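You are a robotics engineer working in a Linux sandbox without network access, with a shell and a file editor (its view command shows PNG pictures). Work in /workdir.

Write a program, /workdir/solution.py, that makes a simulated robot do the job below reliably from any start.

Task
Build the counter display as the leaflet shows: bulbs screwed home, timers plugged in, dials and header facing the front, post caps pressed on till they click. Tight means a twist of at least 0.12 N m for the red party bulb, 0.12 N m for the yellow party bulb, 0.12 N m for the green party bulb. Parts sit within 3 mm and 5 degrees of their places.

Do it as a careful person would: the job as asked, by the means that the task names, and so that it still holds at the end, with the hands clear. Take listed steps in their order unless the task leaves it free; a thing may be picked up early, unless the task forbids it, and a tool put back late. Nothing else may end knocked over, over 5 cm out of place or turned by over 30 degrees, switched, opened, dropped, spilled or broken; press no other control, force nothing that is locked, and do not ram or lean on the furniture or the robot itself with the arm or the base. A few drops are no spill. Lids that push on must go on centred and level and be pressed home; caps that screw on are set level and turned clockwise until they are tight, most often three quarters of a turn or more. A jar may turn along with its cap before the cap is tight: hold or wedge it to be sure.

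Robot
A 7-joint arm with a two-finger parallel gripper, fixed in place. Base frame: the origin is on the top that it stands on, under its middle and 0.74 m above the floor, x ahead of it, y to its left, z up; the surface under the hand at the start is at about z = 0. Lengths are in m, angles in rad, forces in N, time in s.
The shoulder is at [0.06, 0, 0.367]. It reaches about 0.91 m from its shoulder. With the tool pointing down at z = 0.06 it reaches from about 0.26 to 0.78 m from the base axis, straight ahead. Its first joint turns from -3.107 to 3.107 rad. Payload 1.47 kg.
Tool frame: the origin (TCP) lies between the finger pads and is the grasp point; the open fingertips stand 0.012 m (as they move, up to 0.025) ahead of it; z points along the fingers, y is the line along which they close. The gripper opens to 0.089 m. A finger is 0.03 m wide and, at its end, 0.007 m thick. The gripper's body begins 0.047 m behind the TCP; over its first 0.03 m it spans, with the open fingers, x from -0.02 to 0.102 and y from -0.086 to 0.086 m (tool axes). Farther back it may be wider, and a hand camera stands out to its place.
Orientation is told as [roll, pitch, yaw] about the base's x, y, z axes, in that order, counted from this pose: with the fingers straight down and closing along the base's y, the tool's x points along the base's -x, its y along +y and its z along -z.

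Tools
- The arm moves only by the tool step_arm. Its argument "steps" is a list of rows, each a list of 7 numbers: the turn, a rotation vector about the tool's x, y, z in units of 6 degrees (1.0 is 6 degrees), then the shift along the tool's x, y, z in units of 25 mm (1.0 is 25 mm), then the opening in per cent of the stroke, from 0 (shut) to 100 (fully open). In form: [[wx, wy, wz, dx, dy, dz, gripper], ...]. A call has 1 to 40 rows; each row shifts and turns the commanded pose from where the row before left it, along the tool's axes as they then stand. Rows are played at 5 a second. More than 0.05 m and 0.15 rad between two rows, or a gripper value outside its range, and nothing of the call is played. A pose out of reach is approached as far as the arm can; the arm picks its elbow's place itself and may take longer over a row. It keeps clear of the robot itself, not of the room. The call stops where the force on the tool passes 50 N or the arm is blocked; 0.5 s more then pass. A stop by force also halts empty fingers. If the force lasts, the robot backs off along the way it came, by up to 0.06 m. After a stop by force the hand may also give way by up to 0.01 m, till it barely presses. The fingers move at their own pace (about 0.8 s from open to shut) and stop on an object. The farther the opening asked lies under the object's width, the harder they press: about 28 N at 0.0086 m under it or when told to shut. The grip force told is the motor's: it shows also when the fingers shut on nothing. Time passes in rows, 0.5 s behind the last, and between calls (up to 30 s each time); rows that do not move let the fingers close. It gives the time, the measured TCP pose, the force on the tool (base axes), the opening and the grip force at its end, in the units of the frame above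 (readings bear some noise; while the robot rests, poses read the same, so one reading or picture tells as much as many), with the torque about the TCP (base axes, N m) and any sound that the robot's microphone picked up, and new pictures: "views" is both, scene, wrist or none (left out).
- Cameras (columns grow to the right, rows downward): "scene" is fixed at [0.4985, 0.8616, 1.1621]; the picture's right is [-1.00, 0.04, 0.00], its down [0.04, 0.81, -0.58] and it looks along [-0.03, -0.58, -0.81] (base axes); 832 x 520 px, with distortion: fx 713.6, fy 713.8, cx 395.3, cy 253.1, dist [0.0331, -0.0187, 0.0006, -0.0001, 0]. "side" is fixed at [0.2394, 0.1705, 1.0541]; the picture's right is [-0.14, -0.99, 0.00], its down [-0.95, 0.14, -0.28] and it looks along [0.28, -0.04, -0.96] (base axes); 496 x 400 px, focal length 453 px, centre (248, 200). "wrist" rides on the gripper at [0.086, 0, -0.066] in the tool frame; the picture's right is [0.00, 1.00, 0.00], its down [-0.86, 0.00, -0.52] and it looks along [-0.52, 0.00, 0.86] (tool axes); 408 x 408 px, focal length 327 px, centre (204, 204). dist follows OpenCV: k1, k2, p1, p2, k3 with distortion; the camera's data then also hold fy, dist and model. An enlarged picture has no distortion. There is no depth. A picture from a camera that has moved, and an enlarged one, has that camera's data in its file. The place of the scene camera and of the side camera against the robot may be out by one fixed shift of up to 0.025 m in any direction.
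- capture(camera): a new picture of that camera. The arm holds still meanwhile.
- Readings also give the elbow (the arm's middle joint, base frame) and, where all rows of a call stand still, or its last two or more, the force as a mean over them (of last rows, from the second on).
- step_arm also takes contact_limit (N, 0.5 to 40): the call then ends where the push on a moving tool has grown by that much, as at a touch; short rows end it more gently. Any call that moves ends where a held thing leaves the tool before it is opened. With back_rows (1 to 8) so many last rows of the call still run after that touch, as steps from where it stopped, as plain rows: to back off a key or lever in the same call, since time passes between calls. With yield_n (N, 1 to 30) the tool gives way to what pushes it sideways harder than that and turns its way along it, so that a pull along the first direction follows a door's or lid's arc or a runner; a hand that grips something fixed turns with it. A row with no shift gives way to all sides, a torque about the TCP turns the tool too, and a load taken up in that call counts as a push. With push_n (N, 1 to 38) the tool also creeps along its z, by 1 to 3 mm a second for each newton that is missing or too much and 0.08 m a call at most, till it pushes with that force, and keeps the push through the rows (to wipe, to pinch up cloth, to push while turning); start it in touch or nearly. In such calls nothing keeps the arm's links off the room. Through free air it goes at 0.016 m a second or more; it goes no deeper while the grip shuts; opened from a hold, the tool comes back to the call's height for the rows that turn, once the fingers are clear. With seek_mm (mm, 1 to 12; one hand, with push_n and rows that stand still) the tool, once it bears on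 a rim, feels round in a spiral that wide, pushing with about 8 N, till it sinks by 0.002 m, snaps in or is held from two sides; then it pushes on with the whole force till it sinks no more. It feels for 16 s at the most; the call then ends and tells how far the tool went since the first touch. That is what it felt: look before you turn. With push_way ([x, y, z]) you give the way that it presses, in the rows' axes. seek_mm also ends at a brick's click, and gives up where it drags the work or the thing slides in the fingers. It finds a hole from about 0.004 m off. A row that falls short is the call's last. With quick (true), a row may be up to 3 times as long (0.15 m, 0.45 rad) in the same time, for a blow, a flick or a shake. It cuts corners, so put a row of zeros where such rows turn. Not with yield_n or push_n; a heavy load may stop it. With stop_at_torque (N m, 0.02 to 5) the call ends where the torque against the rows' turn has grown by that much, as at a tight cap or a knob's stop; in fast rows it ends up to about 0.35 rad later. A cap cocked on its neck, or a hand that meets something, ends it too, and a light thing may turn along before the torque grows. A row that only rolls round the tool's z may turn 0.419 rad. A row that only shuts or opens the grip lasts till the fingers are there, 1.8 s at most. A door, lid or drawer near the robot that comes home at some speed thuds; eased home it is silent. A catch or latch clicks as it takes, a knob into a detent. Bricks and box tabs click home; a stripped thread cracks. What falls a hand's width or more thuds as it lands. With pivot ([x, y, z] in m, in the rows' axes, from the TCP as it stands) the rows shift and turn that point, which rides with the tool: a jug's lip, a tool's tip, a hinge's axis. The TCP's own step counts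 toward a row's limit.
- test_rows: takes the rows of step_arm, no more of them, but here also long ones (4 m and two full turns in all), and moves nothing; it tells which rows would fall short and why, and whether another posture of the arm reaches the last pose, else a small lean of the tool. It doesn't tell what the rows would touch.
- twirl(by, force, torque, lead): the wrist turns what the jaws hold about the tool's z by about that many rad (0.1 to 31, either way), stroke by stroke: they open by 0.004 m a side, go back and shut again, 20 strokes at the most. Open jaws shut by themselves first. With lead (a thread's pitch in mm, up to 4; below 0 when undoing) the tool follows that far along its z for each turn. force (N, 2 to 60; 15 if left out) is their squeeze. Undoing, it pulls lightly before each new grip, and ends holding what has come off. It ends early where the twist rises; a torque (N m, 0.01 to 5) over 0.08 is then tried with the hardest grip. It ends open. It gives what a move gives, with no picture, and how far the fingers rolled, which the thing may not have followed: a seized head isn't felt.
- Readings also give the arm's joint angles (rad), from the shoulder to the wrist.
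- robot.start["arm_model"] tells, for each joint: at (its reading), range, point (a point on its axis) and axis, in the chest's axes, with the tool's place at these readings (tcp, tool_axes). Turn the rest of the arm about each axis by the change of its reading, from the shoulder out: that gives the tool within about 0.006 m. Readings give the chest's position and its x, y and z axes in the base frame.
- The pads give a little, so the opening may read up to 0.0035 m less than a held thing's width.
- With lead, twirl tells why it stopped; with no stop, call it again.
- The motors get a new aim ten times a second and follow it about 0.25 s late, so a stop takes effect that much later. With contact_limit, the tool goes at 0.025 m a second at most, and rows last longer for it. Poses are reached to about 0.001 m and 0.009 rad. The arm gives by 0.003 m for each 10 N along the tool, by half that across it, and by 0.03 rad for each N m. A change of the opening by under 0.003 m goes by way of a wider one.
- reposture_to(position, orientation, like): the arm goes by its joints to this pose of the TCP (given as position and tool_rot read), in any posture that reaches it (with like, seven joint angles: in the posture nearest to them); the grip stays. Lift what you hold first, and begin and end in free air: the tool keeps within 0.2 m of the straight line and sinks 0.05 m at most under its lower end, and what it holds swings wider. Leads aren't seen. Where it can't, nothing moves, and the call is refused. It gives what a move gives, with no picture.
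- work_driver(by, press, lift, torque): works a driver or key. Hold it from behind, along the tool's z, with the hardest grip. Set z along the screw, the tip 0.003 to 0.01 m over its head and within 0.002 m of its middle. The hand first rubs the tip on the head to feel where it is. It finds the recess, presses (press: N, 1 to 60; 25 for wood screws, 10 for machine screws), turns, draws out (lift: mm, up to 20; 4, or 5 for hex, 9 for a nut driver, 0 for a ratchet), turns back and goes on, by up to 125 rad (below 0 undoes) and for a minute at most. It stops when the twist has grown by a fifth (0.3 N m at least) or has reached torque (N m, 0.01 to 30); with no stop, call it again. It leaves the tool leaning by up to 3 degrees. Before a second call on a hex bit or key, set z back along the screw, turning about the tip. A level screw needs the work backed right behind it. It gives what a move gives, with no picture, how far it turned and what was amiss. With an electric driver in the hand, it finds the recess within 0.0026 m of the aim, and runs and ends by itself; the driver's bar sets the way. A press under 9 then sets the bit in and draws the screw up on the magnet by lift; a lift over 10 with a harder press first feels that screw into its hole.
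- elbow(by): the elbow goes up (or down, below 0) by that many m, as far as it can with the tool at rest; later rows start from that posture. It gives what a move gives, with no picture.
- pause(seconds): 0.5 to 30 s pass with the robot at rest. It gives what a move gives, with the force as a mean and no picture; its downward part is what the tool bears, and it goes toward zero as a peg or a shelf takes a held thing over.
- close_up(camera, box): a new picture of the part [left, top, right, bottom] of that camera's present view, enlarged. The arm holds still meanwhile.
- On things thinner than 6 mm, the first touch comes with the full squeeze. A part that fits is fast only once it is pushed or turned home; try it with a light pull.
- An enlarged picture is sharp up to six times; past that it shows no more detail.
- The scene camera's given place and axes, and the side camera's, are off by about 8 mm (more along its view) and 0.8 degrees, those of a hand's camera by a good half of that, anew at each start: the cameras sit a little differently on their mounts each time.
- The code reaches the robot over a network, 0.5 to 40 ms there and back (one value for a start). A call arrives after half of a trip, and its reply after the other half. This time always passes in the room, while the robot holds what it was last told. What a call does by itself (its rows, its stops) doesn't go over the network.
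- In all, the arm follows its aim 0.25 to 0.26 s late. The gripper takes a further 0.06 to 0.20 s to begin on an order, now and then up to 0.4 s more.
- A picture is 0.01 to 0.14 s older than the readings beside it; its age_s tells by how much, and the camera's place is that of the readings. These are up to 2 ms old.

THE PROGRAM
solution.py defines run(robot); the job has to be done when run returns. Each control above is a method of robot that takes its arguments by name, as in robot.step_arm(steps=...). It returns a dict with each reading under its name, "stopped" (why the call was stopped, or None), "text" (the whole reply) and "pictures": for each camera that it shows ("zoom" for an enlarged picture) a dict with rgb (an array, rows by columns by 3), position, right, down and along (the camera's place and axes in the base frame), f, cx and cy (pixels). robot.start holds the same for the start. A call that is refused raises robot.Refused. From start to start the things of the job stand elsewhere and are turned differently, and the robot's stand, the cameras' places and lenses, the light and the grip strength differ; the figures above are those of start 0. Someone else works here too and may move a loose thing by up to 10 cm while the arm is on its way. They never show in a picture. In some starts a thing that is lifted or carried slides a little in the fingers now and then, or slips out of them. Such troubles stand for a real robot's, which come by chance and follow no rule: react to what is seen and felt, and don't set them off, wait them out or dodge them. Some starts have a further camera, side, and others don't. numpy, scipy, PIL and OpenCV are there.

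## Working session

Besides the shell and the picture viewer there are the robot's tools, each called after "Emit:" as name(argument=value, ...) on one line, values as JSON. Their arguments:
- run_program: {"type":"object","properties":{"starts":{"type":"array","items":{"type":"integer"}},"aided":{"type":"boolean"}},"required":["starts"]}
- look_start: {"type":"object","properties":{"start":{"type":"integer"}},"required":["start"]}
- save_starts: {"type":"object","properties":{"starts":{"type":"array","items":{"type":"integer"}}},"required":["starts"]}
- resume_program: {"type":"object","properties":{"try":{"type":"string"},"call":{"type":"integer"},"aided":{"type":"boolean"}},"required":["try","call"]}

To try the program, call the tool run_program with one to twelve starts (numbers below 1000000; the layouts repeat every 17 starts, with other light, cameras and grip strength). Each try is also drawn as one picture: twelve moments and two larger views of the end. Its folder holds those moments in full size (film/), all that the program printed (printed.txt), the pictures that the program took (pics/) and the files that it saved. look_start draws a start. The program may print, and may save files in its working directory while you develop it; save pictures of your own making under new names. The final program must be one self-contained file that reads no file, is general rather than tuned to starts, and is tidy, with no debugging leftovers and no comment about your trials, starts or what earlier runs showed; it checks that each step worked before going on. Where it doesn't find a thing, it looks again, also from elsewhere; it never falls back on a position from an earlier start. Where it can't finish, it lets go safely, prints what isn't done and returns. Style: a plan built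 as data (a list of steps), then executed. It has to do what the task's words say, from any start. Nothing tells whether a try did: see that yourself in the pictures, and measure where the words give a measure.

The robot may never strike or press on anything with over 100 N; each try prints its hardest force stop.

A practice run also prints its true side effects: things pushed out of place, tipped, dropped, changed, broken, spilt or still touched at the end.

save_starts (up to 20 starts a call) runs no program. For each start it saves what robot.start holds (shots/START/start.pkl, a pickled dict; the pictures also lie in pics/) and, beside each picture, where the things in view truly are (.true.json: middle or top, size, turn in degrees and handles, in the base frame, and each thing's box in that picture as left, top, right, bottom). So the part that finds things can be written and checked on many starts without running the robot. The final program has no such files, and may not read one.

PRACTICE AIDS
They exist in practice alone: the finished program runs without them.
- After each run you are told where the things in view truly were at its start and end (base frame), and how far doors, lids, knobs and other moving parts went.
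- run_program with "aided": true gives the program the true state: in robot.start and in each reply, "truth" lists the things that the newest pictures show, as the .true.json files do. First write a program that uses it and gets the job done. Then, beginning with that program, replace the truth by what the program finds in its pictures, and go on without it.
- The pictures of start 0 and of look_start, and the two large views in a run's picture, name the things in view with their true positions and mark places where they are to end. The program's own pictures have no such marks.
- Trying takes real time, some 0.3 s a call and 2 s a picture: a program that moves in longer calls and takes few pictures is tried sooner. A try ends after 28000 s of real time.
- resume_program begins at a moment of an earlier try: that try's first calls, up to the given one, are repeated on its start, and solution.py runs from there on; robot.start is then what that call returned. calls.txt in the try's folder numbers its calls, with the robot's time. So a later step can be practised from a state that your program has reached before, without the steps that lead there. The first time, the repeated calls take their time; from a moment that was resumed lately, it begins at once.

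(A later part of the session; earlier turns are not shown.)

```bash
cd /workdir; head -c 29000 dev/src/80_build.py
```

```text
# ---------------------------------------------------------------- handling the parts

@dataclass
class Step:
    """Which kind of part goes where, and the methods that start it in its seat and bring it home.

    `mouth` is its pose in the kit frame as it enters its seat.
    """
    title: str
    kind: Kind
    mouth: np.ndarray
    start: str
    finish: str
    part: Part = None
    state: str = 'open'

    def goal(self, kit):
        return raised(kit @ self.mouth, -self.kind.sunk)


class Builder:
    HOVER, LIFT = 0.06, 0.04
    FROM_RACK = 8.0

    def __init__(self, robot, plan):
        self.plan = plan
        self.arm = Arm(robot)
        self.cell = Cell(self.arm)
        self.eyes = Eyes(self.cell)
        self.grip = self.taken_from = None

    def perform(self, step, tries=10):
        """Carries out a step, trying again when something goes wrong; True once it is seen to be done."""
        lost = False
        for _ in range(tries):
            try:
                if lost:
                    lost = False
                    self.eyes.retrace(step.part, (self.taken_from, raised(self.cell.kit @ step.mouth, -step.kind.fall)))
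                    step.state = 'started' if self.is_in_seat(step) else 'open'
                if step.state == 'open':
                    if not (self.cell.held and self.cell.held.kind is step.kind):
                        self.fetch(step)
                    getattr(self, step.start)(step)
                if step.state == 'started':
                    getattr(self, step.finish)(step)
                self.confirm(step)
                return True
            except Trouble as trouble:
                print(f'{step.title}: {trouble}')
                if isinstance(trouble, Lost):
                    self.release()
                    lost, step.part.seen = True, False
        if self.cell.held:
            self.set_down(self.taken_from)
        return False

    def is_in_seat(self, step):
        """Whether the part was seen standing in its seat, if not all the way down."""
        part, kind = step.part, step.kind
        goal = kind.nearest(step.goal(self.cell.kit), part.pose)
        x, y, z = apply(inv(goal), part.pose[:3, 3])
        return part.seen and np.hypot(x, y) < 0.004 and z < kind.sunk and apart(goal, part.pose)[1] < 20 * DEG

    def confirm(self, step):
        """Looks whether the part is home.  If not, it is due for another push, or for a new start."""
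        part, goal = step.part, step.goal(self.cell.kit)
        part.fitted = self.eyes.inspect(part, goal)
        if part.fitted and step.state != 'started':
            step.state = 'done'
            return
        if not part.seen:
            self.eyes.refind_plinth()
            self.eyes.search(part)
        worth_a_push = self.is_in_seat(step) and (step.state != 'pressed' or step.kind.clicks)
        step.state = 'started' if worth_a_push else 'open'
        raise Trouble('it does not sit in its place')

    def look_over(self):
        """Checks the whole display once more, and puts back what has left its seat.

        Nothing is taken out any more, since other parts may rest on it.
        """
        cell = self.cell
        cell.open_to(STROKE)
        views = [self.eyes.look_at(apply(cell.kit, 0.1 * Z), 0.4, azimuth(cell.kit[:, 0]) + side, 35 * DEG, margin=0.04)
                 for side in (-30 * DEG, -150 * DEG)]
        for step in [step for step in self.plan if not self.eyes.shows_home(step.part, step.goal(cell.kit), views)]:
            with contextlib.suppress(Trouble):
                self.confirm(step)
            if step.part.seen and norm(step.part.place - apply(step.goal(cell.kit), step.kind.anchor)) > 0.015:
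                self.perform(step)

    def stand_back(self):
        """Lays down what is still in the hand, and takes the hand away from the display."""
        if self.cell.held:
            self.set_down(self.taken_from)
        if self.cell.kit is not None:
            self.eyes.look_at(apply(self.cell.kit, 0.1 * Z), 0.4, margin=0.06)

    # ------------------------------------------------------------ picking up

    def rate_grips(self, part, grips, places, taking=False):
        """What each grip costs on each short way of the part (n, m, 4, 4), at whose start the hand comes or goes."""
        costs = np.zeros((len(grips), len(places)))
        openings = np.array([(grip.opening if taking else grip.width + 0.009, grip.width) for grip in grips])
        tools = np.array([grip.on(places) if taking else places @ grip.tool for grip in grips])
        for opening, width in np.unique(openings, axis=0):
            rows = (openings == (opening, width)).all(1)
            paths = tools[rows].reshape(-1, *places.shape[1:])
            paths = np.concatenate([paths[:, :1] @ pose(-self.HOVER * Z), paths], axis=1)
            balls = np.vstack([hand_balls(opening), finger_balls(width)])
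            costs[rows] = self.cell.rate(paths, balls, self.cell.blocks(part)).reshape(-1, len(places))
        leans = tilt_of(tools[:, :, 0] @ DOWN)
        return costs + 0.5 * leans + leans ** 2

    def seatings(self, step, part, grips):
        """The ways to seat a part (its pose at the mouth, its leading corner, its way out), and their costs."""
        kind, ways, extras = step.kind, [], []
        corners = sorted({corner for grip in grips for corner in grip.corners})
        for (turn, extra), corner in itertools.product([(turn, 0) for turn in kind.alike] + kind.makeshifts, corners):
            mouth = self.cell.kit @ step.mouth @ turn
            extras.append([extra if corner in grip.corners else np.inf for grip in grips])
            ways.append((mouth, corner, [raised(mouth, -kind.depth), mouth @ kind.entering(corner, 0, -0.005),
                                         mouth @ kind.entering(corner, 0, kind.outlook)]))
        return ways, self.rate_grips(part, grips, np.array([way[2] for way in ways])) + np.transpose(extras)

    def lifts(self, poses):
        return np.stack([poses, raised(poses, self.LIFT)], axis=1)

    def takings(self, part):
        """The ways to take a part up: the cost, its pose, and the grip."""
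        poses = part.kind.righted(part.pose) @ np.array(part.kind.alike)
        costs = self.rate_grips(part, part.kind.grips, self.lifts(poses), True)
        return [(row.min() + grip.cost, poses[row.argmin()], grip)
                for row, grip in zip(costs, part.kind.grips) if np.isfinite(row.min())]

    def direct_moves(self, step, part, takings):
        """Moves that lead straight to the seat: the cost, the part, its pose, the grip, and its pose at the end."""
        if not takings:
            return []
        ways, costs = self.seatings(step, part, [grip for *_, grip in takings])
        return [(cost + row.min(), part, T, grip, ways[row.argmin()][2][0])
                for (cost, T, grip), row in zip(takings, costs)]

    def stopovers(self, step, part, takings):
        """Moves that put the part down where it can be taken up for its seat, or else nearer to upright."""
        kind, moves = step.kind, []
        seatings, racks = self.seatings(step, part, kind.grips)[1].min(1), self.cell.free_racks(part)
        if len(racks):
            rackings = self.rate_grips(part, kind.grips, self.lifts(racks)).min(1)
            seatings = np.minimum(seatings, self.FROM_RACK + rackings)
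        seatings += [grip.cost for grip in kind.grips]
        for effort, rest, spots in self.resting_places(part):
            def handiest(offers, count):
                offers = [(cost + lean, T, grip, rest @ turn) for cost, T, grip in offers for turn in kind.alike
                          if (lean := tilt_of(rest @ turn @ grip.tool @ DOWN)) < 62 * DEG and np.isfinite(cost)]
                return sorted(offers, key=lambda offer: offer[0])[:count]

            layings, onward = handiest(takings, 180 // len(spots)), np.full(len(spots), effort)
            for cost, _, grip, lying in handiest(zip(seatings, seatings, kind.grips), 12 * bool(layings)):
                onward = np.minimum(onward, cost + self.rate_grips(part, [grip], self.lifts(spots @ lying), True)[0])
            for cost, T, grip, lying in layings:
                row = self.rate_grips(part, [grip], self.lifts(spots @ lying))[0] + onward
                moves.append((cost + row.min(), part, T, grip, spots[row.argmin()] @ lying))
        return moves

    def resting_places(self, part):
        """The ways to put a part down: what it may cost to go on from there, its pose at a spot, and the spots."""
        spots, racks = self.cell.free_spots(part), self.cell.free_racks(part)
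        return ([(20.0 + 6 * stage, rest, spots) for stage, rest in part.kind.rests if stage in part.kind.steady]
                + [(self.FROM_RACK, np.eye(4), racks)] * bool(len(racks)))

    def clearings(self, _, part, takings):
        """Moves that put a loose neighbour elsewhere, if it bars ways to take the part, alone or with others."""
        cell, parts, moves = self.cell, self.cell.parts, []
        near = [other for other in parts
                if other.seen and not other.fitted and 0 < norm((other.place - part.place)[:2]) < 0.15]

        def ways_without(others):
            cell.parts = [each for each in parts if each not in others]
            count, cell.parts = len(self.takings(part)), parts
            return count

        gains = [ways_without([other]) - len(takings) for other in near]
        if not any(gains):
            gains = [ways_without(near) - ways_without(set(near) - {other}) for other in near]
        for other, gain in zip(near, gains):
            steps = [step for step in self.plan if step.kind is other.kind and step.state != 'done']
            if gain > 0 and steps:
                moves += [(cost - 3 * np.log(gain), *move)
                          for cost, *move in self.stopovers(steps[0], other, self.takings(other))
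                          if apart(move[-1], other.pose)[0] > 0.05]
        return moves

    def choose(self, step):
        """The part to take next, the grip, and where to put it down if it is not to go straight to the step's seat.

        Where the hand has missed again and again, it first makes room.
        """
        parts = [part for part in self.cell.parts if part.kind is step.kind and not part.fitted]
        parts = [step.part] if step.part in parts else parts
        for part in parts:
            if not part.seen:
                self.eyes.search(part)
        takings = {part: self.takings(part) for part in parts if part.seen}
        planners = [self.direct_moves, self.stopovers, self.clearings]
        if sum(norm(miss[:3, 3] - part.place) < 0.07 for miss, _ in self.cell.misses for part in takings) > 3:
            planners, self.cell.misses = [self.clearings] + planners[:2], []
        for plan_moves in planners:
            moves = [move for part, ways in takings.items() for move in plan_moves(step, part, ways)]
            for cost, part, T, grip, end in sorted(moves, key=lambda move: move[0])[:40]:
                if np.isfinite(cost) and self.arm.can_reach(grip.on(T)) and self.arm.can_reach(end @ grip.tool):
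                    part.pose = T
                    return part, grip, None if plan_moves == self.direct_moves else end
        step.part = None
        for part in takings:
            self.eyes.review(part.place)
        raise Trouble('there is no way to take hold of it' if takings else 'it is nowhere to be seen')

    def fetch(self, step):
        """Picks a part up in a grip that will do for its seat."""
        cell, eyes = self.cell, self.eyes
        if cell.held:
            self.set_down(self.taken_from)
        if isinstance(step.kind, Card):
            eyes.face(next(part for part in cell.parts if part.kind is step.kind))
        hidden = False
        for _ in range(8):
            part, grip, stopover = self.choose(step)
            planned = part.pose
            cell.open_to(grip.opening)
            cell.travel(grip.on(planned) @ pose(-self.HOVER * Z))
            view = eyes.view()
            if not (eyes.track(part, view) or hidden):
                eyes.search(part, view)
                hidden = part.seen and is_near(part.kind.nearest(part.pose, planned), planned, 0.005, 0.15)
            elif is_near(grip.on(planned), grip.on(part.kind.righted(part.pose)), 0.006, 0.12):
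                step.part, part.seen, hidden = part, True, False
                self.take(part, grip)
                if stopover is None:
                    return
                self.set_down(stopover)
        raise Trouble('it does not keep still')

    def take(self, part, grip):
        part.pose = part.kind.righted(part.pose)
        arm, target = self.arm, grip.on(part.pose)
        complaint = 'the hand met something on its way to the part'
        if arm.move(target @ pose(-0.05 * Z), target, pace=0.005, contact_limit=4):
            if carried(target[None], finger_balls(grip.width))[0, :, 2].min() < self.cell.level(part.place) + 0.006:
                arm.move(raised(target, -0.007), pace=0.001, contact_limit=2)
                arm.glide(raised(arm.tool, tip_reach(grip.width) - tip_reach(grip.opening) + 0.0003))
                target[2, 3] = arm.tool[2, 3]
            hold = pose(apply(inv(arm.tool), target[:3, 3]) * (1, 0, 1)) @ inv(grip.tool)
            arm.set_opening(0.0)
            complaint = 'the fingers did not close on the part'
            if 0.55 * grip.width < arm.gap < grip.width + 0.003:
                self.grip, self.taken_from, arm.width = grip, part.pose @ spin(X, grip.tip), grip.width
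                self.cell.carry(part, hold)
                if arm.move(raised(arm.tool, self.LIFT), pace=0.005, contact_limit=14):
                    return
                complaint = 'the part is stuck'
                self.release()
            arm.set_opening(grip.opening)
        self.cell.misses.append((target, 3))
        arm.glide(target @ pose(-self.HOVER * Z), pace=0.01)
        self.eyes.review(part.place)
        raise Trouble(complaint)

    # ------------------------------------------------------------ putting down

    def put(self, *poses, **options):
        """Moves the held part through poses; True if nothing stopped it."""
        return self.arm.move(*(T @ inv(self.cell.hold) for T in poses), **options)

    def sunk(self, mouth):
        return mouth[2, 3] - (self.arm.tool @ self.cell.hold)[2, 3]

    def release(self):
        """Notes that the hand is empty."""
        self.cell.held.pose, self.arm.width = self.arm.tool @ self.cell.hold, 0.0
        self.cell.carry(None, None)

    def let_go(self):
        self.release()
        self.arm.set_opening(self.grip.width + 0.009)
        self.withdraw()

    def withdraw(self):
        arm = self.arm
        goal = arm.tool @ pose(-0.055 * Z)
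        arm.glide(goal, pace=0.015)
        if apart(arm.tool, goal)[0] > 0.004:
            arm.glide(goal, pace=0.015)

    def feel(self):
        """Lets the held part, which bears on the rim of a hole, feel round for the way in."""
        arm = self.arm
        arm.play(arm.still(2), push_n=6, seek_mm=4, push_way=(-arm.tool[2, :3]).tolist())

    def check_hold(self, view):
        """Measures how the part lies in the hand; a card between the pads shows the camera too little for that."""
        if not self.grip.is_flat:
            self.eyes.check_hold(view, self.grip.rolls)

    def present_grip(self):
        return replace(self.grip, tool=inv(self.cell.hold))

    def set_down(self, wish):
        """Lowers the held part till it touches, and lets go: as wished if the hand can, or else where there is room."""
        part, kind = self.cell.held, self.cell.held.kind
        options = [(0, wish)] + [(effort, spot @ rest @ turn) for effort, rest, spots in self.resting_places(part)
                                 for spot in spots for turn in kind.alike]
        extras, places = map(np.array, zip(*options))
        T = places[np.argmin(self.rate_grips(part, [self.present_grip()], self.lifts(places))[0] + extras)]
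        self.cell.travel(raised(T, self.LIFT) @ inv(self.cell.hold))
        self.check_hold(self.eyes.view())
        if self.put(raised(T, 0.015), pace=0.005, contact_limit=4):
            self.put(raised(T, -0.01), pace=0.002, contact_limit=3)
        if self.sunk(T) < -0.004 and tilt_of(T) < 0.3 and not self.grip.is_flat:
            self.feel()
        self.let_go()
        part.pose = raised(part.pose, T[2, 3] - part.pose[2, 3])

    # ------------------------------------------------------------ starting a part in its seat

    def line_up(self, step):
        """Brings the held part over its seat and looks at both; gives its pose at the mouth and the leading corner."""
        cell, eyes = self.cell, self.eyes
        for _ in range(4):
            hold, kit = cell.hold, cell.kit
            ways, costs = self.seatings(step, cell.held, [self.present_grip()])
            if not np.isfinite(costs.min()):
                break
            mouth, corner, way = ways[costs.argmin()]
            cell.travel(way[-1] @ inv(hold))
            view = eyes.view()
            self.check_hold(view)
            if not eyes.check_plinth(view):
                eyes.refind_plinth()
            elif is_near(hold, cell.hold, 0.008, 0.06):
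                return cell.kit @ inv(kit) @ mouth, corner
        self.set_down(self.taken_from)
        raise Trouble('it lies badly in the hand')

    def push_in(self, step, mouth):
        """Pushes the part down as far as it goes with the force that suits it."""
        arm, kind = self.arm, step.kind
        if kind.depth - self.sunk(mouth) > 0.015:
            arm.move(raised(arm.tool, self.sunk(mouth) - kind.depth + 0.005), pace=0.005, contact_limit=kind.push)
        for _ in range(3):
            arm.move(raised(arm.tool, self.sunk(mouth) - kind.depth - 0.012), pace=0.002, contact_limit=kind.push)
            if self.sunk(mouth) > kind.depth - (0.008 if kind.clicks else 0.002):
                break

    def back_out(self, mouth):
        """Lifts the part off a seat that it does not enter, and notes that the hand fared badly there."""
        self.cell.misses.append((raised(mouth, -self.cell.held.kind.depth) @ self.grip.tool, 1))
        self.arm.glide(raised(self.arm.tool, max(self.sunk(mouth), 0) + 0.03), pace=0.008)

    def lower_in(self, step):
        """Lowers the held part into the mouth of its seat, feeling for it if need be, and pushes it in."""
        arm, kind = self.arm, step.kind
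        arm.clicked = False
        for aside in (0, 0.0007, -0.0007):
            mouth = self.line_up(step)[0] @ pose(aside * Y)
            if self.put(raised(mouth, 0.007), pace=0.005, contact_limit=kind.touch + 2):
                for _ in range(2):
                    if self.sunk(mouth) < -0.003:
                        self.put(raised(mouth, -kind.probe), pace=0.0015, contact_limit=kind.touch)
            if self.sunk(mouth) < kind.bite:
                self.feel()
            if self.sunk(mouth) > kind.bite:
                self.push_in(step, mouth)
            if kind.bite < self.sunk(mouth) < kind.depth + 0.009 or (kind.clicks and arm.clicked):
                step.state = 'home' if (arm.clicked if kind.clicks else kind.depth == kind.sunk) else 'started'
                return self.let_go()
            self.back_out(mouth)
        self.set_down(self.taken_from)
        raise Trouble('it does not find its seat')

    def ease_in(self, step):
        """Lowers the header level into both grooves.

        A corner that catches would turn it in the fingers, so it goes in short steps, and aside if it starts to twist.
        """
        arm, kind = self.arm, step.kind
        mouth, idle, top, twists = self.line_up(step)[0], arm.torque, 0.024, 0

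        def twist():
            return (arm.torque - idle) @ mouth[:3, 1]

        for x, y in ((0, 0), (1, 0), (0, 1), (0, -1), (2, 0), (1, 1), (1, -1), (-1, 0), (3, 0)):
            aim = mouth @ pose((x * np.copysign(0.003, twists), y * 0.0025, 0))
            if all(self.put(raised(aim, height), contact_limit=kind.touch) and abs(twist()) < 0.12
                   for height in np.arange(top, -kind.probe, -0.002)):
                self.push_in(step, mouth)
                break
            twists += twist()
            arm.glide(raised(arm.tool, 0.007))
            top = -self.sunk(mouth)
        if self.sunk(mouth) > kind.bite:
            step.state = 'home'
            return self.let_go()
        self.back_out(mouth)
        self.set_down(self.taken_from)
        raise Trouble('it does not find its grooves')

    def hook_in(self, step):
        """Hooks one lower corner of a ticket into its slot, brings it up to the slot's end, levels it and lowers it."""
        arm, kind = self.arm, step.kind
        if 0 in self.grip.corners:
            return self.lower_in(step)
        mouth, corner = self.line_up(step)

        def hang(inset, height, slope=1.0, **options):
            return self.put(pose(aside * mouth[:3, 1]) @ mouth @ kind.entering(corner, inset, height, slope), **options)

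        def corner_place():
            x, _, z = apply(inv(mouth) @ arm.tool @ self.cell.hold, corner * kind.HALF * X)
            return kind.HALF - corner * x, z

        def is_at_end(stops):
            """The farther a stop is from where the slot should end, the more often it has to recur."""
            repeats = sum(abs(stop - stops[-1]) < 0.0005 + kind.SLACK / 4 for stop in stops)
            return repeats > np.searchsorted((0.0008, 0.0015 + kind.SLACK), abs(stops[-1]))

        height, clear, stops = -kind.HOOK, 0.008, []
        for aside in (0, 0.001, -0.001, 0):
            if hang(0.004, clear, pace=0.005, contact_limit=5) and hang(0.004, height, pace=0.0015, contact_limit=3.5):
                break
            clear = corner_place()[1] + 0.006
        else:
            # A corner that is stopped wherever it is tried has met the slot's bottom: the ticket hangs that much lower.
            slide = corner_place()[1] + kind.depth
            if slide < 0.02:
                self.cell.carry(self.cell.held, inv(arm.tool) @ raised(arm.tool @ self.cell.hold, -slide))
            height = corner_place()[1] + 0.004
            hang(0.004, height)
        for force in np.arange(1.6, 3.7, 0.4):
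            if hang(-0.007 - 2 * kind.SLACK, height, pace=0.0007, contact_limit=force):
                break
            stops.append(corner_place()[0] + kind.SLACK)
            if is_at_end(stops):
                hang(stops[-1], height, 0, turn=kind.SLOPE / 10, contact_limit=4)
                hang(stops[-1], 0.003 - kind.depth, 0, pace=0.002, contact_limit=4)
                if self.sunk(mouth) > 0.002:
                    self.push_in(step, mouth)
                if self.sunk(mouth) > kind.bite:
                    step.state = 'home'
                    return self.let_go()
                break
        self.back_out(mouth)
        self.set_down(self.taken_from)
        raise Trouble('it does not find its slot')

    # ------------------------------------------------------------ bringing a part home

    def press_home(self, step):
        """Presses on the middle of the part's top with the tips of the shut fingers."""
        arm, cell, kind = self.arm, self.cell, step.kind
        cell.open_to(0.0)
        top = apply(step.goal(np.eye(4)), kind.top)
        leans = [spin(axis, lean) for axis in (X, Y) for lean in both_ways(0, 12, 24, 36)]
        tools = np.array([cell.kit @ hand_pose(top, side) @ lean @ pose(-tip_reach(0) * Z)
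                          for side in (0, np.pi) for lean in leans])
        costs = cell.rate(np.stack([raised(tools, 0.04), tools], axis=1), hand_balls(0), cell.blocks(step.part), -0.002)
        tool = tools[np.argmin(costs + 3 * tilt_of(tools @ DOWN))]
        above = raised(tool, 0.025 + step.part.pose[2, 3] - step.goal(cell.kit)[2, 3])
        cell.travel(above)
        arm.move(raised(tool, -0.01), pace=0.003, contact_limit=4)
        arm.move(raised(tool, -0.02), pace=0.001, contact_limit=kind.press - 6)
        step.state, step.part.pose = 'pressed', step.goal(cell.kit)
        arm.glide(raised(above, 0.02), pace=0.015)
        cell.open_to(0.06)

    def screw_home(self, step):
        """Turns a bulb clockwise, stroke by stroke, till it is tight; the camera keeps away from the robot."""
        arm, cell, kind = self.arm, self.cell, step.kind
        swing, wide, firm, twist = 1.5, 2 * kind.RADIUS + 0.012, 2 * kind.RADIUS - 0.0045, 0.2
        globe = apply(raised(step.goal(cell.kit), 0.006), kind.anchor)
        tool = hand_pose(globe, azimuth(globe - arm.chain.shoulder) + swing)
        cell.open_to(wide)
        cell.travel(raised(tool, self.HOVER))
        arm.picture()
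        if not arm.move(tool, pace=0.005, contact_limit=4):
            self.withdraw()
            return
        for _ in range(9):
            arm.opening = firm
            nudge_in = [[0, 0, 0, 0, 0, 0.0007 / 0.025, arm.per_cent()]]
            tight = not arm.play(arm.still() + nudge_in + arm.roll(2 * swing, 0.2), stop_at_torque=twist)
            tight = tight and not arm.play(arm.roll(0.5, 0.04), stop_at_torque=twist)
            arm.set_opening(wide)
            if tight:
                step.state, step.part.pose = 'home', step.goal(cell.kit)
                return self.withdraw()
            back = wrap(azimuth(tool[:, 0]) - azimuth(arm.tool[:, 0]) - swing) + swing
            arm.play(arm.roll(-back, 0.4))
            arm.glide(tool)
        self.withdraw()
```

```bash
cd /workdir; cat dev/src/90_main.py; cat dev/aid.py; sed -n 38,52p runs/046_start172/calls.txt; grep -n "" runs/046_start172/printed.txt | sed -n 1,90p | cut -c1-220
```

```text
# ---------------------------------------------------------------- the job

BULBS = {'red': Bulb(RED), 'yellow': Bulb(YELLOW), 'green': Bulb(GREEN)}
TICKETS = {'red': Ticket(RED), 'yellow': Ticket(YELLOW), 'green': Ticket(GREEN)}
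TIMER, POST, HEADER, CAP = Timer(), Post(), Header(BLUE), Cap(ORANGE)
SIDES = ('left', 'right')
POST_TOP = PLINTH_TOP + Post.LENGTH

# The places that the kit board has for its parts; they only tell where to look first.
HOMES = ([(BULBS[colour], pose((0.245, y, BOARD_TOP))) for colour, y in zip(BULBS, (0.16, -0.02, 0.07))]
         + [(TIMER, pose((0.36, y, BOARD_TOP + 0.003))) for y in (0.015, 0.145)]
         + [(TICKETS[colour], pose(foot)) for colour, foot in zip(TICKETS, TICKET_RACKS)]
         + [(POST, pose((-0.325, y, BOARD_TOP))) for y in (0.03, 0.13)]
         + [(HEADER, pose((-0.395, 0.09, BOARD_TOP), np.pi / 2 * Z))]
         + [(CAP, pose((x, -0.045, BOARD_TOP))) for x in (-0.31, -0.24)])


def make_plan():
    """The leaflet's steps in their order."""
    return ([Step(f'screw in the {colour} bulb', BULBS[colour], pose(top), 'lower_in', 'screw_home')
             for colour, top in zip(BULBS, LAMPS)]
            + [Step(f'plug in the {side} timer', TIMER, pose(top), 'lower_in', 'press_home')
               for side, top in zip(SIDES, OUTLETS)]
            + [Step(f'slot in the {colour} ticket', TICKETS[colour], pose(top), 'hook_in', 'press_home')
               for colour, top in zip(TICKETS, SLOTS)]
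            + [Step(f'stand up the {side} post', POST, pose(top) @ turn, 'lower_in', 'press_home')
               for side, top, turn in zip(SIDES, SLEEVES, turns(2))]
            + [Step('slide in the header', HEADER, pose((0, SLEEVES[0][1], POST_TOP)), 'ease_in', 'press_home')]
            + [Step(f'press on the {side} cap', CAP, pose((*top[:2], POST_TOP)), 'lower_in', 'press_home')
               for side, top in zip(SIDES, SLEEVES)])


def build(builder):
    """Goes through the plan.  Among parts of one sort, one that gives trouble gets another turn after the others."""
    builder.eyes.survey(HOMES)
    for _, steps in itertools.groupby(builder.plan, lambda step: type(step.kind)):
        troubled = [step for step in list(steps) if not builder.perform(step)]
        if not all(builder.perform(step) for step in troubled):
            return
    builder.look_over()


def run(robot):
    builder = Builder(robot, make_plan())
    for stage in (build, Builder.stand_back):
        try:
            stage(builder)
        except (Trouble, robot.Refused) as trouble:
            print(f'Stopped: {trouble}')
    left = [step.title for step in builder.plan if step.state != 'done']
    print('Not done: ' + '; '.join(left) if left else 'The display is built.')
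import pickle,time,traceback
np.set_printoptions(suppress=True,precision=1,linewidth=170)
LAY=[(.4428,.0809,-135),(.4074,.0452,-135),(.256,.12,-90),(.256,.32,-90),(.256,-.18,-90),(.256,.02,-90)]
NAMES={**{k:c+' party bulb' for c,k in BULBS.items()},**{k:c+' price ticket' for c,k in TICKETS.items()},TIMER:'dial timer',POST:'grooved post',HEADER:'header board',CAP:'post cap'}
MID={Bulb:.0392,Timer:.028,Ticket:.018,Post:.0885,Header:.065,Cap:.009}
MAXCALLS,MAXREAL=900,3600
class Runaway(Exception): pass
def ticket_no(tag):
    import os
    for i in range(99):
        try: os.mkdir('/tmp/var_%s_%d'%(tag,i));return i
        except FileExistsError: pass
class Spy:
    """Logs what truly happens."""
    def __init__(self,robot):
        self._r=robot;self.start=robot.start;self.Refused=robot.Refused;self.n=0;self.things=[dict(t) for t in robot.start.get('truth',[])];self.rel=None;self.time=0;self.builder=None;self.t0=time.time();self.pics=0
    def __getattr__(self,name):
        f=getattr(self._r,name)
        def call(**kw):
            if self.n>MAXCALLS or time.time()-self.t0>MAXREAL: raise Runaway()
            self.n+=1;self.pics+=name in('capture','close_up')
            try: r=f(**kw)
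            except self.Refused as e: print('  ~refused',self.n,name,str(e)[:200]);raise
            self.watch(name,r);return r
        return call
    def kit(self,p): 
        K=self.builder.cell.board;return (1000*apply(inv(K),p)).round() if K is not None else p
    def watch(self,name,r):
        self.time=r.get('time',self.time)
        if 'ft_torque' in r: self.last=r
        if r.get('heard'): print('  ~heard',self.n,name,r['heard'])
        if r.get('stopped') and 'as much as was asked' not in r['stopped'] and 'torque asked' not in r['stopped']: print('  ~stopped',self.n,name,r['stopped'][:150])
        if 'truth' not in r: return
        cell=self.builder.cell;arm=cell.arm
        tool=pose(r['position'], Rotation.from_euler('xyz', r['tool_rot']).as_rotvec()) @ DOWN if 'position' in r else arm.tool
        held=cell.held;used=set()
        if held is None: self.rel=None
        for t in r['truth']:
            same=[(norm(np.subtract(o['centre'],t['centre'])),i) for i,o in enumerate(self.things) if o['name']==t['name'] and i not in used]
            rel=apply(inv(tool),t['centre'])
            inhand=held is not None and NAMES[held.kind]==t['name'] and norm(rel-apply(cell.hold,MID[type(held.kind)]*Z))<0.035
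            if inhand and self.rel is not None: i=self.rel[0]
            else:
                same=[x for x in same if self.rel is None or x[1]!=self.rel[0]] or same
                if not same or (min(same)[0]>0.03 and len([o for o in self.things if o['name']==t['name']])<sum(NAMES[k]==t['name'] for k,_ in HOMES)): self.things.append(dict(t));used.add(len(self.things)-1);continue
                i=min(same)[1]
            used.add(i);o=self.things[i];d=norm(np.subtract(o['centre'],t['centre']))
            if inhand:
                if self.rel is None: self.rel=(i,rel)
                if norm(rel-self.rel[1])>0.0025: print('  ~slide',self.n,name,t['name'],(1000*(rel-self.rel[1])).round(1),'tilt',t['tilt']);self.rel=(i,rel)
            elif (d>0.0045 or abs(t['tilt']-o['tilt'])>3) and name!='twirl': print('  ~moved',self.n,name,'t=%.0f'%self.time,t['name'],self.kit(o['centre']),'->',self.kit(t['centre']),'yaw',o['yaw'],t['yaw'],'tilt',t['tilt'],'tcp',self.kit(tool[:3,3]))
            self.things[i]=dict(t)
    def off(self,part,goal):
        c=apply(goal,MID[type(part.kind)]*Z);t=min([t for t in self.things if t['name']==NAMES[part.kind]],key=lambda t:norm(c-t['centre']));return 1000*self.builder.cell.kit[:3,:3].T@(t['centre']-c)
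    def err(self,part):
        c=apply(part.pose,MID[type(part.kind)]*Z);ts=[t for t in self.things if t['name']==NAMES[part.kind]]
        if not ts: return ''
        t=min(ts,key=lambda t:norm(c-t['centre']));yaw=np.arctan2(part.pose[1,0],part.pose[0,0])
        per=2*np.pi/len(part.kind.alike);dy=(yaw-t['yaw']*DEG+per/2)%per-per/2
        return 'err %s yaw %s tilt %.1f/%d'%(1000*self.builder.cell.kit[:3,:3].T@(c-t['centre']),'-' if isinstance(part.kind,Bulb) else round(dy/DEG),tilt_of(part.pose)/DEG,t['tilt'])
def wrap_method(cls,name,after):
    f=getattr(cls,name)
    def g(self,*a,**k):
        r=f(self,*a,**k);after(self,r,*a);return r
    setattr(cls,name,g)
SPY=None;LAST={};DUMP=[]
_fit=fit
def fit(*a,**k):
    LAST['fit']=r=_fit(*a,**k);return r
_View=View.__init__
def _vi(self,picture,*a):
    _View(self,picture,*a);self.n=SPY.n if SPY else 0;self.picture=picture
View.__init__=_vi
def dump(tag,eyes,views,part):
    cell=eyes.cell;ix=lambda p:None if p is None else cell.parts.index(p)
    pickle.dump(dict(tag=tag,views=[(v.picture,v.fingers) for v in views],mount=eyes.mount,balance=eyes.balance,kit=cell.kit,board=cell.board,poses=[p.pose for p in cell.parts],fitted=[p.fitted for p in cell.parts],seen=[p.seen for p in cell.parts],part=ix(part),held=ix(cell.held),hold=cell.hold,tool=cell.arm.tool,gap=cell.arm.gap,camera=cell.arm.camera,truth=[dict(t) for t in SPY.things]),open('d%04d_%s%s.pkl'%(views[0].n,tag,'' if part is None else ix(part)),'wb'))
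_track=Eyes.track
def track(self,part,view):
    dump('spot',self,[view],part);r=_track(self,part,view);q=settle([view],part.kind,part.pose,0)[1]
    print(' spot',view.n,NAMES[part.kind],r,SPY.err(part),'sup %.2f n %d'%(q.support,q.count));return r
Eyes.track=track
_spot=Eyes.spot
def spot(self,part,view,tried):
    t=time.process_time();r=_spot(self,part,view,tried);print(' find',view.n,NAMES[part.kind],r,SPY.err(part),'cpu %.1f'%(time.process_time()-t));return r
Eyes.spot=spot
_study=Eyes.study
def study(self,part,centre):
    n=SPY.n;t=time.process_time();r=_study(self,part,centre);vs=[v for v in DUMP if v.n>n];vs and dump('study',self,vs,part);q=settle(vs,part.kind,part.pose,0)[1]
    print(' study',n,'-',SPY.n,NAMES[part.kind],r,'at',SPY.kit(centre),'views',len(vs),SPY.err(part),'sup %.2f n %d'%(q.support,q.count),'cpu %.0f'%(time.process_time()-t));return r
Eyes.study=study
_view=Eyes.view
def view_(self,box=None):
    v=_view(self,box);DUMP.append(v);del DUMP[:-4];return v
Eyes.view=view_
_ch=Eyes.check_hold
def ch(self,r,*a):
    h=self.cell.hold;_ch(self,r,*a);cell=self.cell;h2=cell.hold;cell.hold=h;dump('hold',self,[v for v in DUMP if v.n>=r.n],cell.held);cell.hold=h2
    cell.held.pose=self.arm.tool@cell.hold
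    print(' hold',r.n,'foot shift',1000*(cell.hold-h)[:3,3],'turn',turn_of(cell.hold@inv(h))/DEG,SPY.err(cell.held),'sup %.2f n %d'%(LAST['fit'].support,LAST['fit'].count));return r
Eyes.check_hold=ch
_cp=Eyes.check_plinth
def cp(self,view):
    k=self.cell.kit;r=_cp(self,view);d=1000*(inv(k)@self.cell.kit)[:2,3]
    if norm(d)>0.5 or LAST['fit'].support<0.5: print('  plinth',d,'sup %.2f n %d'%(LAST['fit'].support,LAST['fit'].count))
    return r
Eyes.check_plinth=cp
wrap_method(Builder,'choose',lambda s,r,step:print(' choose',SPY.n,'' if r[0].kind is step.kind else 'CLEAR '+NAMES[r[0].kind],'lean %d seat %d roll %d w %d'%(round(tilt_of(r[1].on(r[0].pose)@DOWN)/DEG),round(tilt_of(r[1].tool@DOWN)/DEG),round(r[1].tip/DEG),1000*r[1].width),'' if r[2] is None else 'stopover %s tilt %d'%(SPY.kit(r[2][:3,3]),tilt_of(r[2])/DEG)))
wrap_method(Builder,'push_in',lambda s,r,step,mouth:print(' sunk',SPY.n,'%.1f of %.1f'%(1000*s.sunk(mouth),1000*step.kind.depth)))
_play=Arm.play
def play(self,rows,**k):
    r=_play(self,rows,**k)
    if k.get('stop_at_torque')==0.2: print(' stroke' if r else ' tight',SPY.n,'twist %.2f'%self.torque[2],'F',self.force,'gap %.1f'%(1000*self.gap),'q7 %.2f'%self.q[6],'tcp',1000*apply(inv(SPY.builder.cell.kit),self.tool[:3,3]),[t['centre'][2] for t in SPY.things if 'bulb' in t['name'] and norm(t['centre']-self.tool[:3,3])<.04])
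    return r
Arm.play=play
_mis=misplacement
_insp=Eyes.inspect
def insp(self,part,goal):
    n=SPY.n;r=_insp(self,part,goal);vs=[v for v in DUMP if v.n>n];dump('confirm',self,vs,part);print(' confirm',SPY.n,r,'views',len(vs),'%.2f'%LAST.pop('mis',9),SPY.err(part),'true off',SPY.off(part,goal),'sup %.2f n %d'%(LAST['fit'].support,LAST['fit'].count));return r
Eyes.inspect=insp
def misplacement(*a):
    LAST['mis']=r=_mis(*a);return r
_put=Builder.put
def put(self,*a,**k):
    r=_put(self,*a,**k)
    if not r: print('  touch',SPY.n,'foot',1000*apply(inv(self.cell.kit),(self.arm.tool@self.cell.hold)[:3,3]),'goal',1000*apply(inv(self.cell.kit),a[-1][:3,3]),'F',self.cell.kit[:3,:3].T@self.arm.force,'M',100*self.cell.kit[:3,:3].T@SPY.last['ft_torque'],'T' if 'torque' in str(self.arm.stopped) else '')
    return r
Builder.put=put
wrap_method(Eyes,'align',lambda s,r,views:len(views)==6 and print(' align',len(views),'sup %.2f n %d'%(r.support,r.count),'kit',1000*s.cell.kit[:2,3],'%.2f'%(np.arctan2(s.cell.kit[1,0],s.cell.kit[0,0])/DEG),'mount',1000*s.mount[:3,3],1000*turn_of(s.mount)))
def setup(robot):
    global SPY
    SPY=Spy(robot);SPY.builder=b=Builder(SPY,make_plan());return b
_perform=Builder.perform
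def perform(self,step,tries=10):
    if ONLY and not any(w in step.title for w in ONLY): return True
    print('==',step.title,'call',SPY.n,'t=%.0f'%SPY.time)
    return _perform(self,step,tries)
_lo=Builder.look_over
def look_over(self):
    print('== look over call',SPY.n)
    if not ONLY: _lo(self)
Builder.look_over=look_over
Builder.perform=perform
def verdict(plan,builder):
    P=[t for t in SPY.things if t['name']=='display plinth']
    if not P: return ''
    K=pose((*P[0]['centre'][:2],0),P[0]['yaw']*DEG*Z);out=[];worst=(0,'')
    for s in plan:
        if ONLY and not any(w in s.title for w in ONLY): continue
        G=s.goal(K);c=apply(G,MID[type(s.kind)]*Z);ts=[t for t in SPY.things if t['name']==NAMES[s.kind]]
        if not ts: out.append(s.title+' unseen');continue
        t=min(ts,key=lambda t:norm(c-t['centre']));d=1000*K[:3,:3].T@(t['centre']-c);per=2*np.pi/len(s.kind.alike)
        dy=0 if isinstance(s.kind,Bulb) else ((t['yaw']*DEG-azimuth(G[:,0])+per/2)%per-per/2)/DEG
        worst=max(worst,(round(float(norm(d)),1),s.title.split('the ')[1]))
        if norm(d)>2.4 or abs(dy)>3 or t['tilt']>3 or d[2]>1.2: out.append('%s %s yaw %d tilt %d'%(s.title,d,dy,t['tilt']))
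    return 'plinth moved %s worst %s %s'%(1000*(inv(builder.cell.board)@builder.cell.kit)[:2,3],worst,out)
def run(robot):
    builder=setup(robot);plan=builder.plan;bad=[]
    try:
        build(builder)
        builder.stand_back()
    except Exception as e: traceback.print_exc(file=__import__('sys').stdout,limit=-3);bad.append(repr(e))
    print(' '*2900+verdict(plan,builder),'NOT DONE',[s.title for s in plan if s.state!='done' and (not ONLY or any(w in s.title for w in ONLY))],bad,'calls',SPY.n,'real',round(time.time()-SPY.t0),'cpu',round(time.process_time()),'pics',SPY.pics)
ONLY=()
38 76.4 s test_rows
39 77.6 s step_arm
40 80.3 s reposture_to
41 81.3 s step_arm
42 81.3 s capture
43 84.3 s step_arm
44 85.4 s step_arm
45 87.5 s step_arm
46 88.9 s step_arm
47 90.6 s step_arm
48 91.5 s step_arm
49 91.5 s capture
50 91.8 s close_up
51 93.6 s step_arm
52 95.8 s step_arm
1: align 6 sup 0.94 n 820 kit [255.9 121. ] -90.12 mount [ 1.8 -0.3 -1.3] [-1.7 -1.9 -6.5]
2: align 6 sup 0.94 n 820 kit [255.9 121. ] -90.12 mount [ 1.8 -0.3 -1.3] [-1.7 -1.9 -6.5]
3: spot 5 red party bulb False err [-19.7  -9.7   0.2] yaw - tilt 0.0/0 sup 0.08 n 4
4: spot 5 yellow party bulb True err [-0.9 -0.7  0.2] yaw - tilt 0.0/0 sup 1.00 n 48
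5: spot 5 green party bulb True err [-0.8 -0.5  0.2] yaw - tilt 0.0/0 sup 1.00 n 48
6: spot 5 dial timer True err [-0.2 -0.7 -0.7] yaw 0 tilt 0.4/0 sup 0.91 n 92
7: spot 5 dial timer False err [-15.7   5.1  -0. ] yaw -45 tilt 0.0/0 sup 0.28 n 27
8: spot 13 red price ticket True err [-1.2  2.   0. ] yaw -1 tilt 1.5/0 sup 0.88 n 42
9: spot 13 yellow price ticket True err [-1.8  1.8 -0. ] yaw 0 tilt 0.6/0 sup 0.90 n 72
10: spot 13 green price ticket True err [-1.3  0.5  0. ] yaw 0 tilt 0.0/0 sup 0.98 n 47
11: spot 13 grooved post True err [-2.   0.8 -0.5] yaw 0 tilt 0.3/0 sup 0.85 n 95
12: spot 13 grooved post True err [-1.8  1.  -0.5] yaw 0 tilt 0.3/0 sup 0.97 n 109
13: spot 13 header board True err [-2.5  1.2 -0. ] yaw 0 tilt 0.5/0 sup 1.00 n 85
14: spot 13 post cap True err [-2.7 -0.4 -0. ] yaw 0 tilt 0.0/0 sup 0.75 n 33
15: spot 13 post cap False err [13.9  5.5 -0. ] yaw -6 tilt 0.0/0 sup 0.20 n 9
16: spot 5 red party bulb False err [-19.7  -9.7   0.2] yaw - tilt 0.0/0 sup 0.08 n 4
17: study 13 - 17 red party bulb True at [273. 179.  35.] views 2 err [-0.9 -0.   0.2] yaw - tilt 0.0/0 sup 0.91 n 109 cpu 4
18: find 5 red party bulb True err [-0.9 -0.   0.2] yaw - tilt 0.0/0 cpu 4.1
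19: spot 5 dial timer False err [-15.7   5.1  -0. ] yaw -45 tilt 0.0/0 sup 0.28 n 27
20: study 17 - 21 dial timer True at [381. 135.  35.] views 2 err [-1.1  0.2 -3. ] yaw 0 tilt 0.0/0 sup 0.91 n 184 cpu 4
21: find 5 dial timer True err [-1.1  0.2 -3. ] yaw 0 tilt 0.0/0 cpu 4.0
22: spot 13 post cap False err [13.9  5.5 -0. ] yaw -6 tilt 0.0/0 sup 0.20 n 9
23: study 21 - 27 post cap True at [-252.  -45.   35.] views 2 err [-0.7 -0.1 -0. ] yaw 0 tilt 0.0/0 sup 0.98 n 90 cpu 3
24: find 13 post cap True err [-0.7 -0.1 -0. ] yaw 0 tilt 0.0/0 cpu 3.5
25:== screw in the red bulb call 27 t=58
26: choose 29  lean 0 seat 0 roll 0 w 45 
27:  ~heard 31 reposture_to thud
28:  ~moved 31 reposture_to t=66 red party bulb [265. 170.  48.] -> [308. 137.  26.] yaw -33.0 -56.0 tilt 73 tcp [264. 170. 129.]
29: spot 32 red party bulb False err [-44.   32.9  22.2] yaw - tilt 0.0/73 sup 0.09 n 5
30: spot 32 red party bulb False err [-44.   32.9  22.2] yaw - tilt 0.0/73 sup 0.09 n 5
31: study 32 - 36 red party bulb True at [318. 118.  35.] views 2 err [-1.1 -0.5  0.2] yaw - tilt 73.0/73 sup 0.86 n 164 cpu 4
32: find 32 red party bulb True err [-1.1 -0.5  0.2] yaw - tilt 73.0/73 cpu 4.1
33: choose 38  lean 0 seat 73 roll 0 w 14 stopover [-167.  113.   15.] tilt 73
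34: spot 42 red party bulb True err [-0.7 -0.2  0.2] yaw - tilt 73.0/73 sup 0.79 n 66
35:  ~stopped 46 step_arm stopped in row 3: the force on the tool passed its limit at 50 N (the readings are from after the stop); the commanded pose is now the measured one
36:screw in the red bulb: the arm was stopped on its way: stopped in row 3: the force on the tool passed its limit at 50 N (the readings are from after the stop); the commanded pose is now the measured one
37: hold 49 foot shift [-9.1  0.1  7. ] turn [ -0.  -11.1  -0. ] err [ 0.  -5.6 -0.1] yaw - tilt 62.2/72 sup 0.62 n 30
38:  touch 52 foot [284.9 166.5  16.5] goal [285.  166.9   4.7] F [-0.1 -0.2  0.9] M [-1. -6. -3.] 
39:  ~moved 53 step_arm t=97 red party bulb [307. 142.  29.] -> [304. 144.  26.] yaw -48.0 -50.0 tilt 73 tcp [288. 163.  50.]
40:screw in the red bulb: it lies badly in the hand
41: choose 56  lean 0 seat 73 roll 0 w 14 stopover [-94. 160.  15.] tilt 73
42: spot 59 red party bulb False err [ 3.1 -7.6  0.1] yaw - tilt 73.0/73 sup 0.32 n 26
43: spot 59 red party bulb False err [ 3.1 -7.6  0.1] yaw - tilt 73.0/73 sup 0.32 n 26
44: study 59 - 64 red party bulb True at [320. 130.  35.] views 2 err [-1.1 -0.4  0.2] yaw - tilt 73.0/73 sup 0.88 n 166 cpu 4
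45: find 59 red party bulb True err [-1.1 -0.4  0.2] yaw - tilt 73.0/73 cpu 4.2
46: choose 66  lean 18 seat 55 roll 0 w 14 stopover [-167.  113.   15.] tilt 73
47: spot 69 red party bulb True err [-1.4 -0.6  0.1] yaw - tilt 73.0/73 sup 0.79 n 61
48: spot 75 red party bulb True err [ 0.4 -0.   0.2] yaw - tilt 73.0/73 sup 0.96 n 94
49: spot 75 green party bulb True err [-0.5 -0.1  0.2] yaw - tilt 0.0/0 sup 1.00 n 48
50: spot 75 dial timer True err [-0.4 -0.1  1. ] yaw 0 tilt 0.4/0 sup 0.96 n 86
51: spot 75 dial timer True err [ 0.  -0.6  0.2] yaw 0 tilt 0.5/0 sup 0.86 n 83
52:screw in the red bulb: the hand met something on its way to the part
53: choose 77  lean 0 seat 73 roll 0 w 14 stopover [-13. 207.  15.] tilt 73
54: spot 80 red party bulb True err [-1.2  0.1  0. ] yaw - tilt 73.0/73 sup 0.86 n 79
55: spot 85 red party bulb True err [-1.2 -0.2  0.2] yaw - tilt 73.0/73 sup 0.88 n 83
56: spot 85 green party bulb True err [-1.6 -0.1  0.2] yaw - tilt 0.0/0 sup 1.00 n 48
57: spot 85 dial timer True err [-1.3 -0.3 -0.5] yaw 0 tilt 0.3/0 sup 0.96 n 92
58: spot 85 dial timer True err [-1.7 -0.6 -1.5] yaw 0 tilt 0.6/0 sup 1.00 n 93
59:screw in the red bulb: the hand met something on its way to the part
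60: choose 87  lean 18 seat 55 roll 0 w 14 stopover [ 60. 106.  15.] tilt 73
61: spot 91 red party bulb True err [-1.2 -0.2  0.3] yaw - tilt 73.0/73 sup 0.95 n 54
62: spot 97 red party bulb True err [-0.9  0.9  0.2] yaw - tilt 73.0/73 sup 0.93 n 81
63: spot 97 green party bulb True err [-1.5  0.8  0.3] yaw - tilt 1.1/0 sup 1.00 n 54
64: spot 97 dial timer True err [-1.7  0.2 -1.2] yaw 0 tilt 0.6/0 sup 0.92 n 93
65: spot 97 dial timer True err [-1.6  0.3 -0.2] yaw 0 tilt 0.6/0 sup 0.89 n 82
66:screw in the red bulb: the hand met something on its way to the part
67: choose 99  lean 0 seat 73 roll 0 w 14 stopover [-67. 207.  15.] tilt 73
68: spot 102 red party bulb True err [-1.1  0.1  0.2] yaw - tilt 73.0/73 sup 0.86 n 71
69: hold 108 foot shift [0. 0. 0.] turn [0. 0. 0.] err [-5.2 -0.9 -1.2] yaw - tilt 73.3/73 sup 0.74 n 17
70:  touch 110 foot [-66.6 206.2  13.1] goal [-67.  206.6   4.7] F [-0.4 -0.4  1. ] M [-1. -2. -0.] 
71: choose 114  lean 28 seat 45 roll 0 w 45 
72: spot 118 red party bulb True err [-0.3  1.6  0.2] yaw - tilt 73.0/73 sup 0.62 n 60
73: hold 125 foot shift [-1.5 -5.1  0.4] turn [ 3.8 -1.2 -3.7] err [-0.  -0.9 -0. ] yaw - tilt 5.4/5 sup 0.74 n 110
74:  plinth [ 0.1 -0.7] sup 0.94 n 179
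75: hold 128 foot shift [-0.3  0.1  0.3] turn [-0.1 -0.3  0.1] err [ 0.5 -0.8  0.8] yaw - tilt 0.1/1 sup 0.76 n 113
76:  plinth [ 0.6 -0.3] sup 0.95 n 187
77: sunk 132 11.7 of 11.5
78: stroke 140 twist -0.01 F [3.7 1.5 0.2] gap 44.1 q7 1.47 tcp [-71.5   5.5 105.3] [0.09]
79: stroke 144 twist 0.04 F [ 2.  -2.6 -0.8] gap 44.2 q7 1.48 tcp [-71.9   5.5 104.9] [0.088]
80: stroke 148 twist 0.00 F [ 2.7  1.4 -0.7] gap 43.8 q7 1.47 tcp [-71.6   5.5 104.2] [0.087]
81: stroke 152 twist 0.01 F [ 3.5 -2.   0.3] gap 44.4 q7 1.46 tcp [-71.8   5.3 104.4] [0.086]
82: stroke 156 twist 0.03 F [ 5.1 -1.1 -0.3] gap 44.1 q7 1.48 tcp [-71.7   5.1 103.7] [0.084]
83: stroke 160 twist 0.01 F [ 3.5 -4.9  0. ] gap 44.8 q7 1.43 tcp [-71.3   5.9 105.3] [0.083]
84:  ~stopped 164 step_arm stopped in row 7: the torque grew by the amount asked; the commanded pose is now the measured one
85: tight 164 twist -0.17 F [ 0.4 -0.1  0.5] gap 44.1 q7 -0.74 tcp [-72.3   5.1 105.5] [0.083]
86:  ~stopped 165 step_arm stopped in row 3: the torque grew by the amount asked; the commanded pose is now the measured one
87: tight 165 twist -0.18 F [ 0.8 -0.3 -0.5] gap 44.1 q7 -0.70 tcp [-72.7   5.2 105.5] [0.083]
88: confirm 170 True views 1 0.42 err [-0.5 -0.9  0.7] yaw - tilt 0.2/0 true off [0.4 0.8 0.5] sup 0.79 n 54
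89:== screw in the yellow bulb call 170 t=287
90: choose 172  lean 15 seat 15 roll 0 w 45 
```

```bash
cd /workdir; cat dev/exp_see.py; cat dev/exp_neck.py; cat dev/dump.py; ls runs/046_start172 | head -30; cat runs/047*/printed.txt | cut -c1-300 | head; cat dev/ed.py
```

```text
def run(robot):
    from PIL import Image
    s=robot.start;print(s['text'][:900])
    for c in ('scene','side','wrist'):
        try: r=robot.capture(camera=c)
        except Exception: continue
        p=r['pictures'][c];Image.fromarray(p['rgb']).save(c+'_x.png')
        if c!='wrist':
            v=View(p);x,y=v.project(np.array(r['position'])+(0,0,.05));w,h=v.size/5
            x=np.clip(x,w,v.size[0]-w);y=np.clip(y,h,v.size[1]-h)
            Image.fromarray(robot.close_up(camera=c,box=[int(x-w),int(y-h),int(x+w),int(y+h)])['pictures']['zoom']['rgb']).save(c+'_z.png')
RNG=np.random.default_rng();PENDING=[];NECK=[]
_take=Builder.take
def take(self,part,grip):
    _take(self,part,grip);arm=self.arm;NECK.clear()
    if PENDING:
        PENDING.pop();to=unit((self.cell.kit[:3,3]-arm.tool[:3,3])*(1,1,0))
        goal=pose(to*.035)@arm.tool
        if room(along([arm.tool,goal]),arm.balls(),self.cell.blocks()).min()>.005: arm.glide(goal,raised(goal,-.03))
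        print(' DROP',SPY.n,'at',SPY.kit((arm.tool@self.cell.hold)[:3,3]));NECK.append(1)
        arm.opening=min(STROKE,arm.gap+.03);arm.width=0;arm.play(arm.still(3));arm.glide(raised(arm.tool,.05));raise Lost('by hand')
Builder.take=take
_tk=Builder.takings
def takings(self,part):
    r=_tk(self,part);return ([t for t in r if t[2].width<.02] or r) if NECK else r
Builder.takings=takings
_perf=Builder.perform
def perform(self,step,*a):
    PENDING[:]=[1]*int(abs(self.cell.kit[1,3]-.02)>.01);return _perf(self,step,*a)
Builder.perform=perform
ONLY=('bulb',)
from util import *
class FakeArm: pass
def load(f):
    d=pickle.load(open(f,'rb'));cell=Cell.__new__(Cell);cell.kit,cell.board=d['kit'],d['board']
    cell.parts=[Part(k,T,se,fi) for (k,_),T,fi,se in zip(HOMES,d['poses'],d['fitted'],d.get('seen',[True]*13))]
    cell.held=None if d['held'] is None else cell.parts[d['held']];cell.hold=d['hold'];cell.arm=FakeArm();cell.arm.tool=d['tool'];cell.arm.gap=d["gap"];cell.arm.camera=inv(d["tool"])@camera_pose(d["views"][-1][0])
    eyes=Eyes(cell);eyes.mount,eyes.balance=d['mount'],d['balance'];part=None if d['part'] is None else cell.parts[d['part']];views=[]
    for pic,fingers in d['views']:
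        v=View(pic,eyes.mount,eyes.balance);v.fingers=fingers;views.append(eyes.focus(v,part))
    return d,eyes,views,part
NAMES={**{k:c+' party bulb' for c,k in BULBS.items()},**{k:c+' price ticket' for c,k in TICKETS.items()},TIMER:'dial timer',POST:'grooved post',HEADER:'header board',CAP:'post cap'}
MID={Bulb:.0392,Timer:.028,Ticket:.018,Post:.0885,Header:.065,Cap:.009}
def truth(d,part,T=None):
    T=part.pose if T is None else T;c=apply(T,MID[type(part.kind)]*Z)
    t=min([t for t in d['truth'] if t['name']==NAMES[part.kind]],key=lambda t:norm(c-t['centre']))
    return t,pose(t['centre'],t['yaw']*DEG*Z)@pose(-MID[type(part.kind)]*Z)
def err(d,part,T=None):
    T=part.pose if T is None else T;t,G=truth(d,part,T);c=apply(T,MID[type(part.kind)]*Z)
    return 'err(own) %s turn %s tilt/%d'%(1000*G[:3,:3].T@(c-t['centre']),turn_of(inv(G)@T)/DEG,t['tilt'])
calls.txt
d0005_spot0.pkl
d0005_spot1.pkl
d0005_spot2.pkl
d0005_spot3.pkl
d0005_spot4.pkl
d0013_spot10.pkl
d0013_spot11.pkl
d0013_spot12.pkl
d0013_spot5.pkl
d0013_spot6.pkl
d0013_spot7.pkl
d0013_spot8.pkl
d0013_spot9.pkl
d0015_study0.pkl
d0019_study4.pkl
d0024_study12.pkl
d0032_spot0.pkl
d0034_study0.pkl
d0042_spot0.pkl
d0049_hold0.pkl
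d0059_spot0.pkl
d0062_study0.pkl
d0069_spot0.pkl
d0075_spot0.pkl
d0075_spot2.pkl
d0075_spot3.pkl
d0075_spot4.pkl
d0080_spot0.pkl
d0085_spot0.pkl
time: 88.9
position: [0.3988, -0.1369, 0.0542]
tool_rot: [-0.002, 0.001, -2.379]
force: [-0.1, 1.0, -1.2]
ft_torque: [0.02, -0.01, 0.02]
finger_gap: 0.0135
grasp_force: 27.9
joint angles: [-0.393, 0.354, 0.007, 2.604, 0.0, 0.185, -1.148]
elbow: [0.1961, -0.0553, 0.6223]
joints allow a turn about the tool's z of: [5.061, -2.793]
def sub(f,a,b,n=1):
    f={'0':'00_head','1':'10_kin','2':'20_arm','3':'30_vision','4':'40_kit','5':'50_parts','6':'60_cell','7':'70_eyes','8':'80_build','9':'90_main'}.get(f,f)
    f='/workdir/dev/aid.py' if f=='aid' else '/workdir/dev/src/%s.py'%f
    s=open(f).read(); assert a in s,(f,a); open(f,'w').write(s.replace(a,b,n))
def cut(f,a,b,new):
    """replace from a up to (not including) b"""
    f={'0':'00_head','1':'10_kin','2':'20_arm','3':'30_vision','4':'40_kit','5':'50_parts','6':'60_cell','7':'70_eyes','8':'80_build','9':'90_main'}.get(f,f)
    f='/workdir/dev/aid.py' if f=='aid' else '/workdir/dev/src/%s.py'%f
    s=open(f).read(); i=s.index(a); j=s.index(b,i) if b else len(s); open(f,'w').write(s[:i]+new+s[j:])
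```

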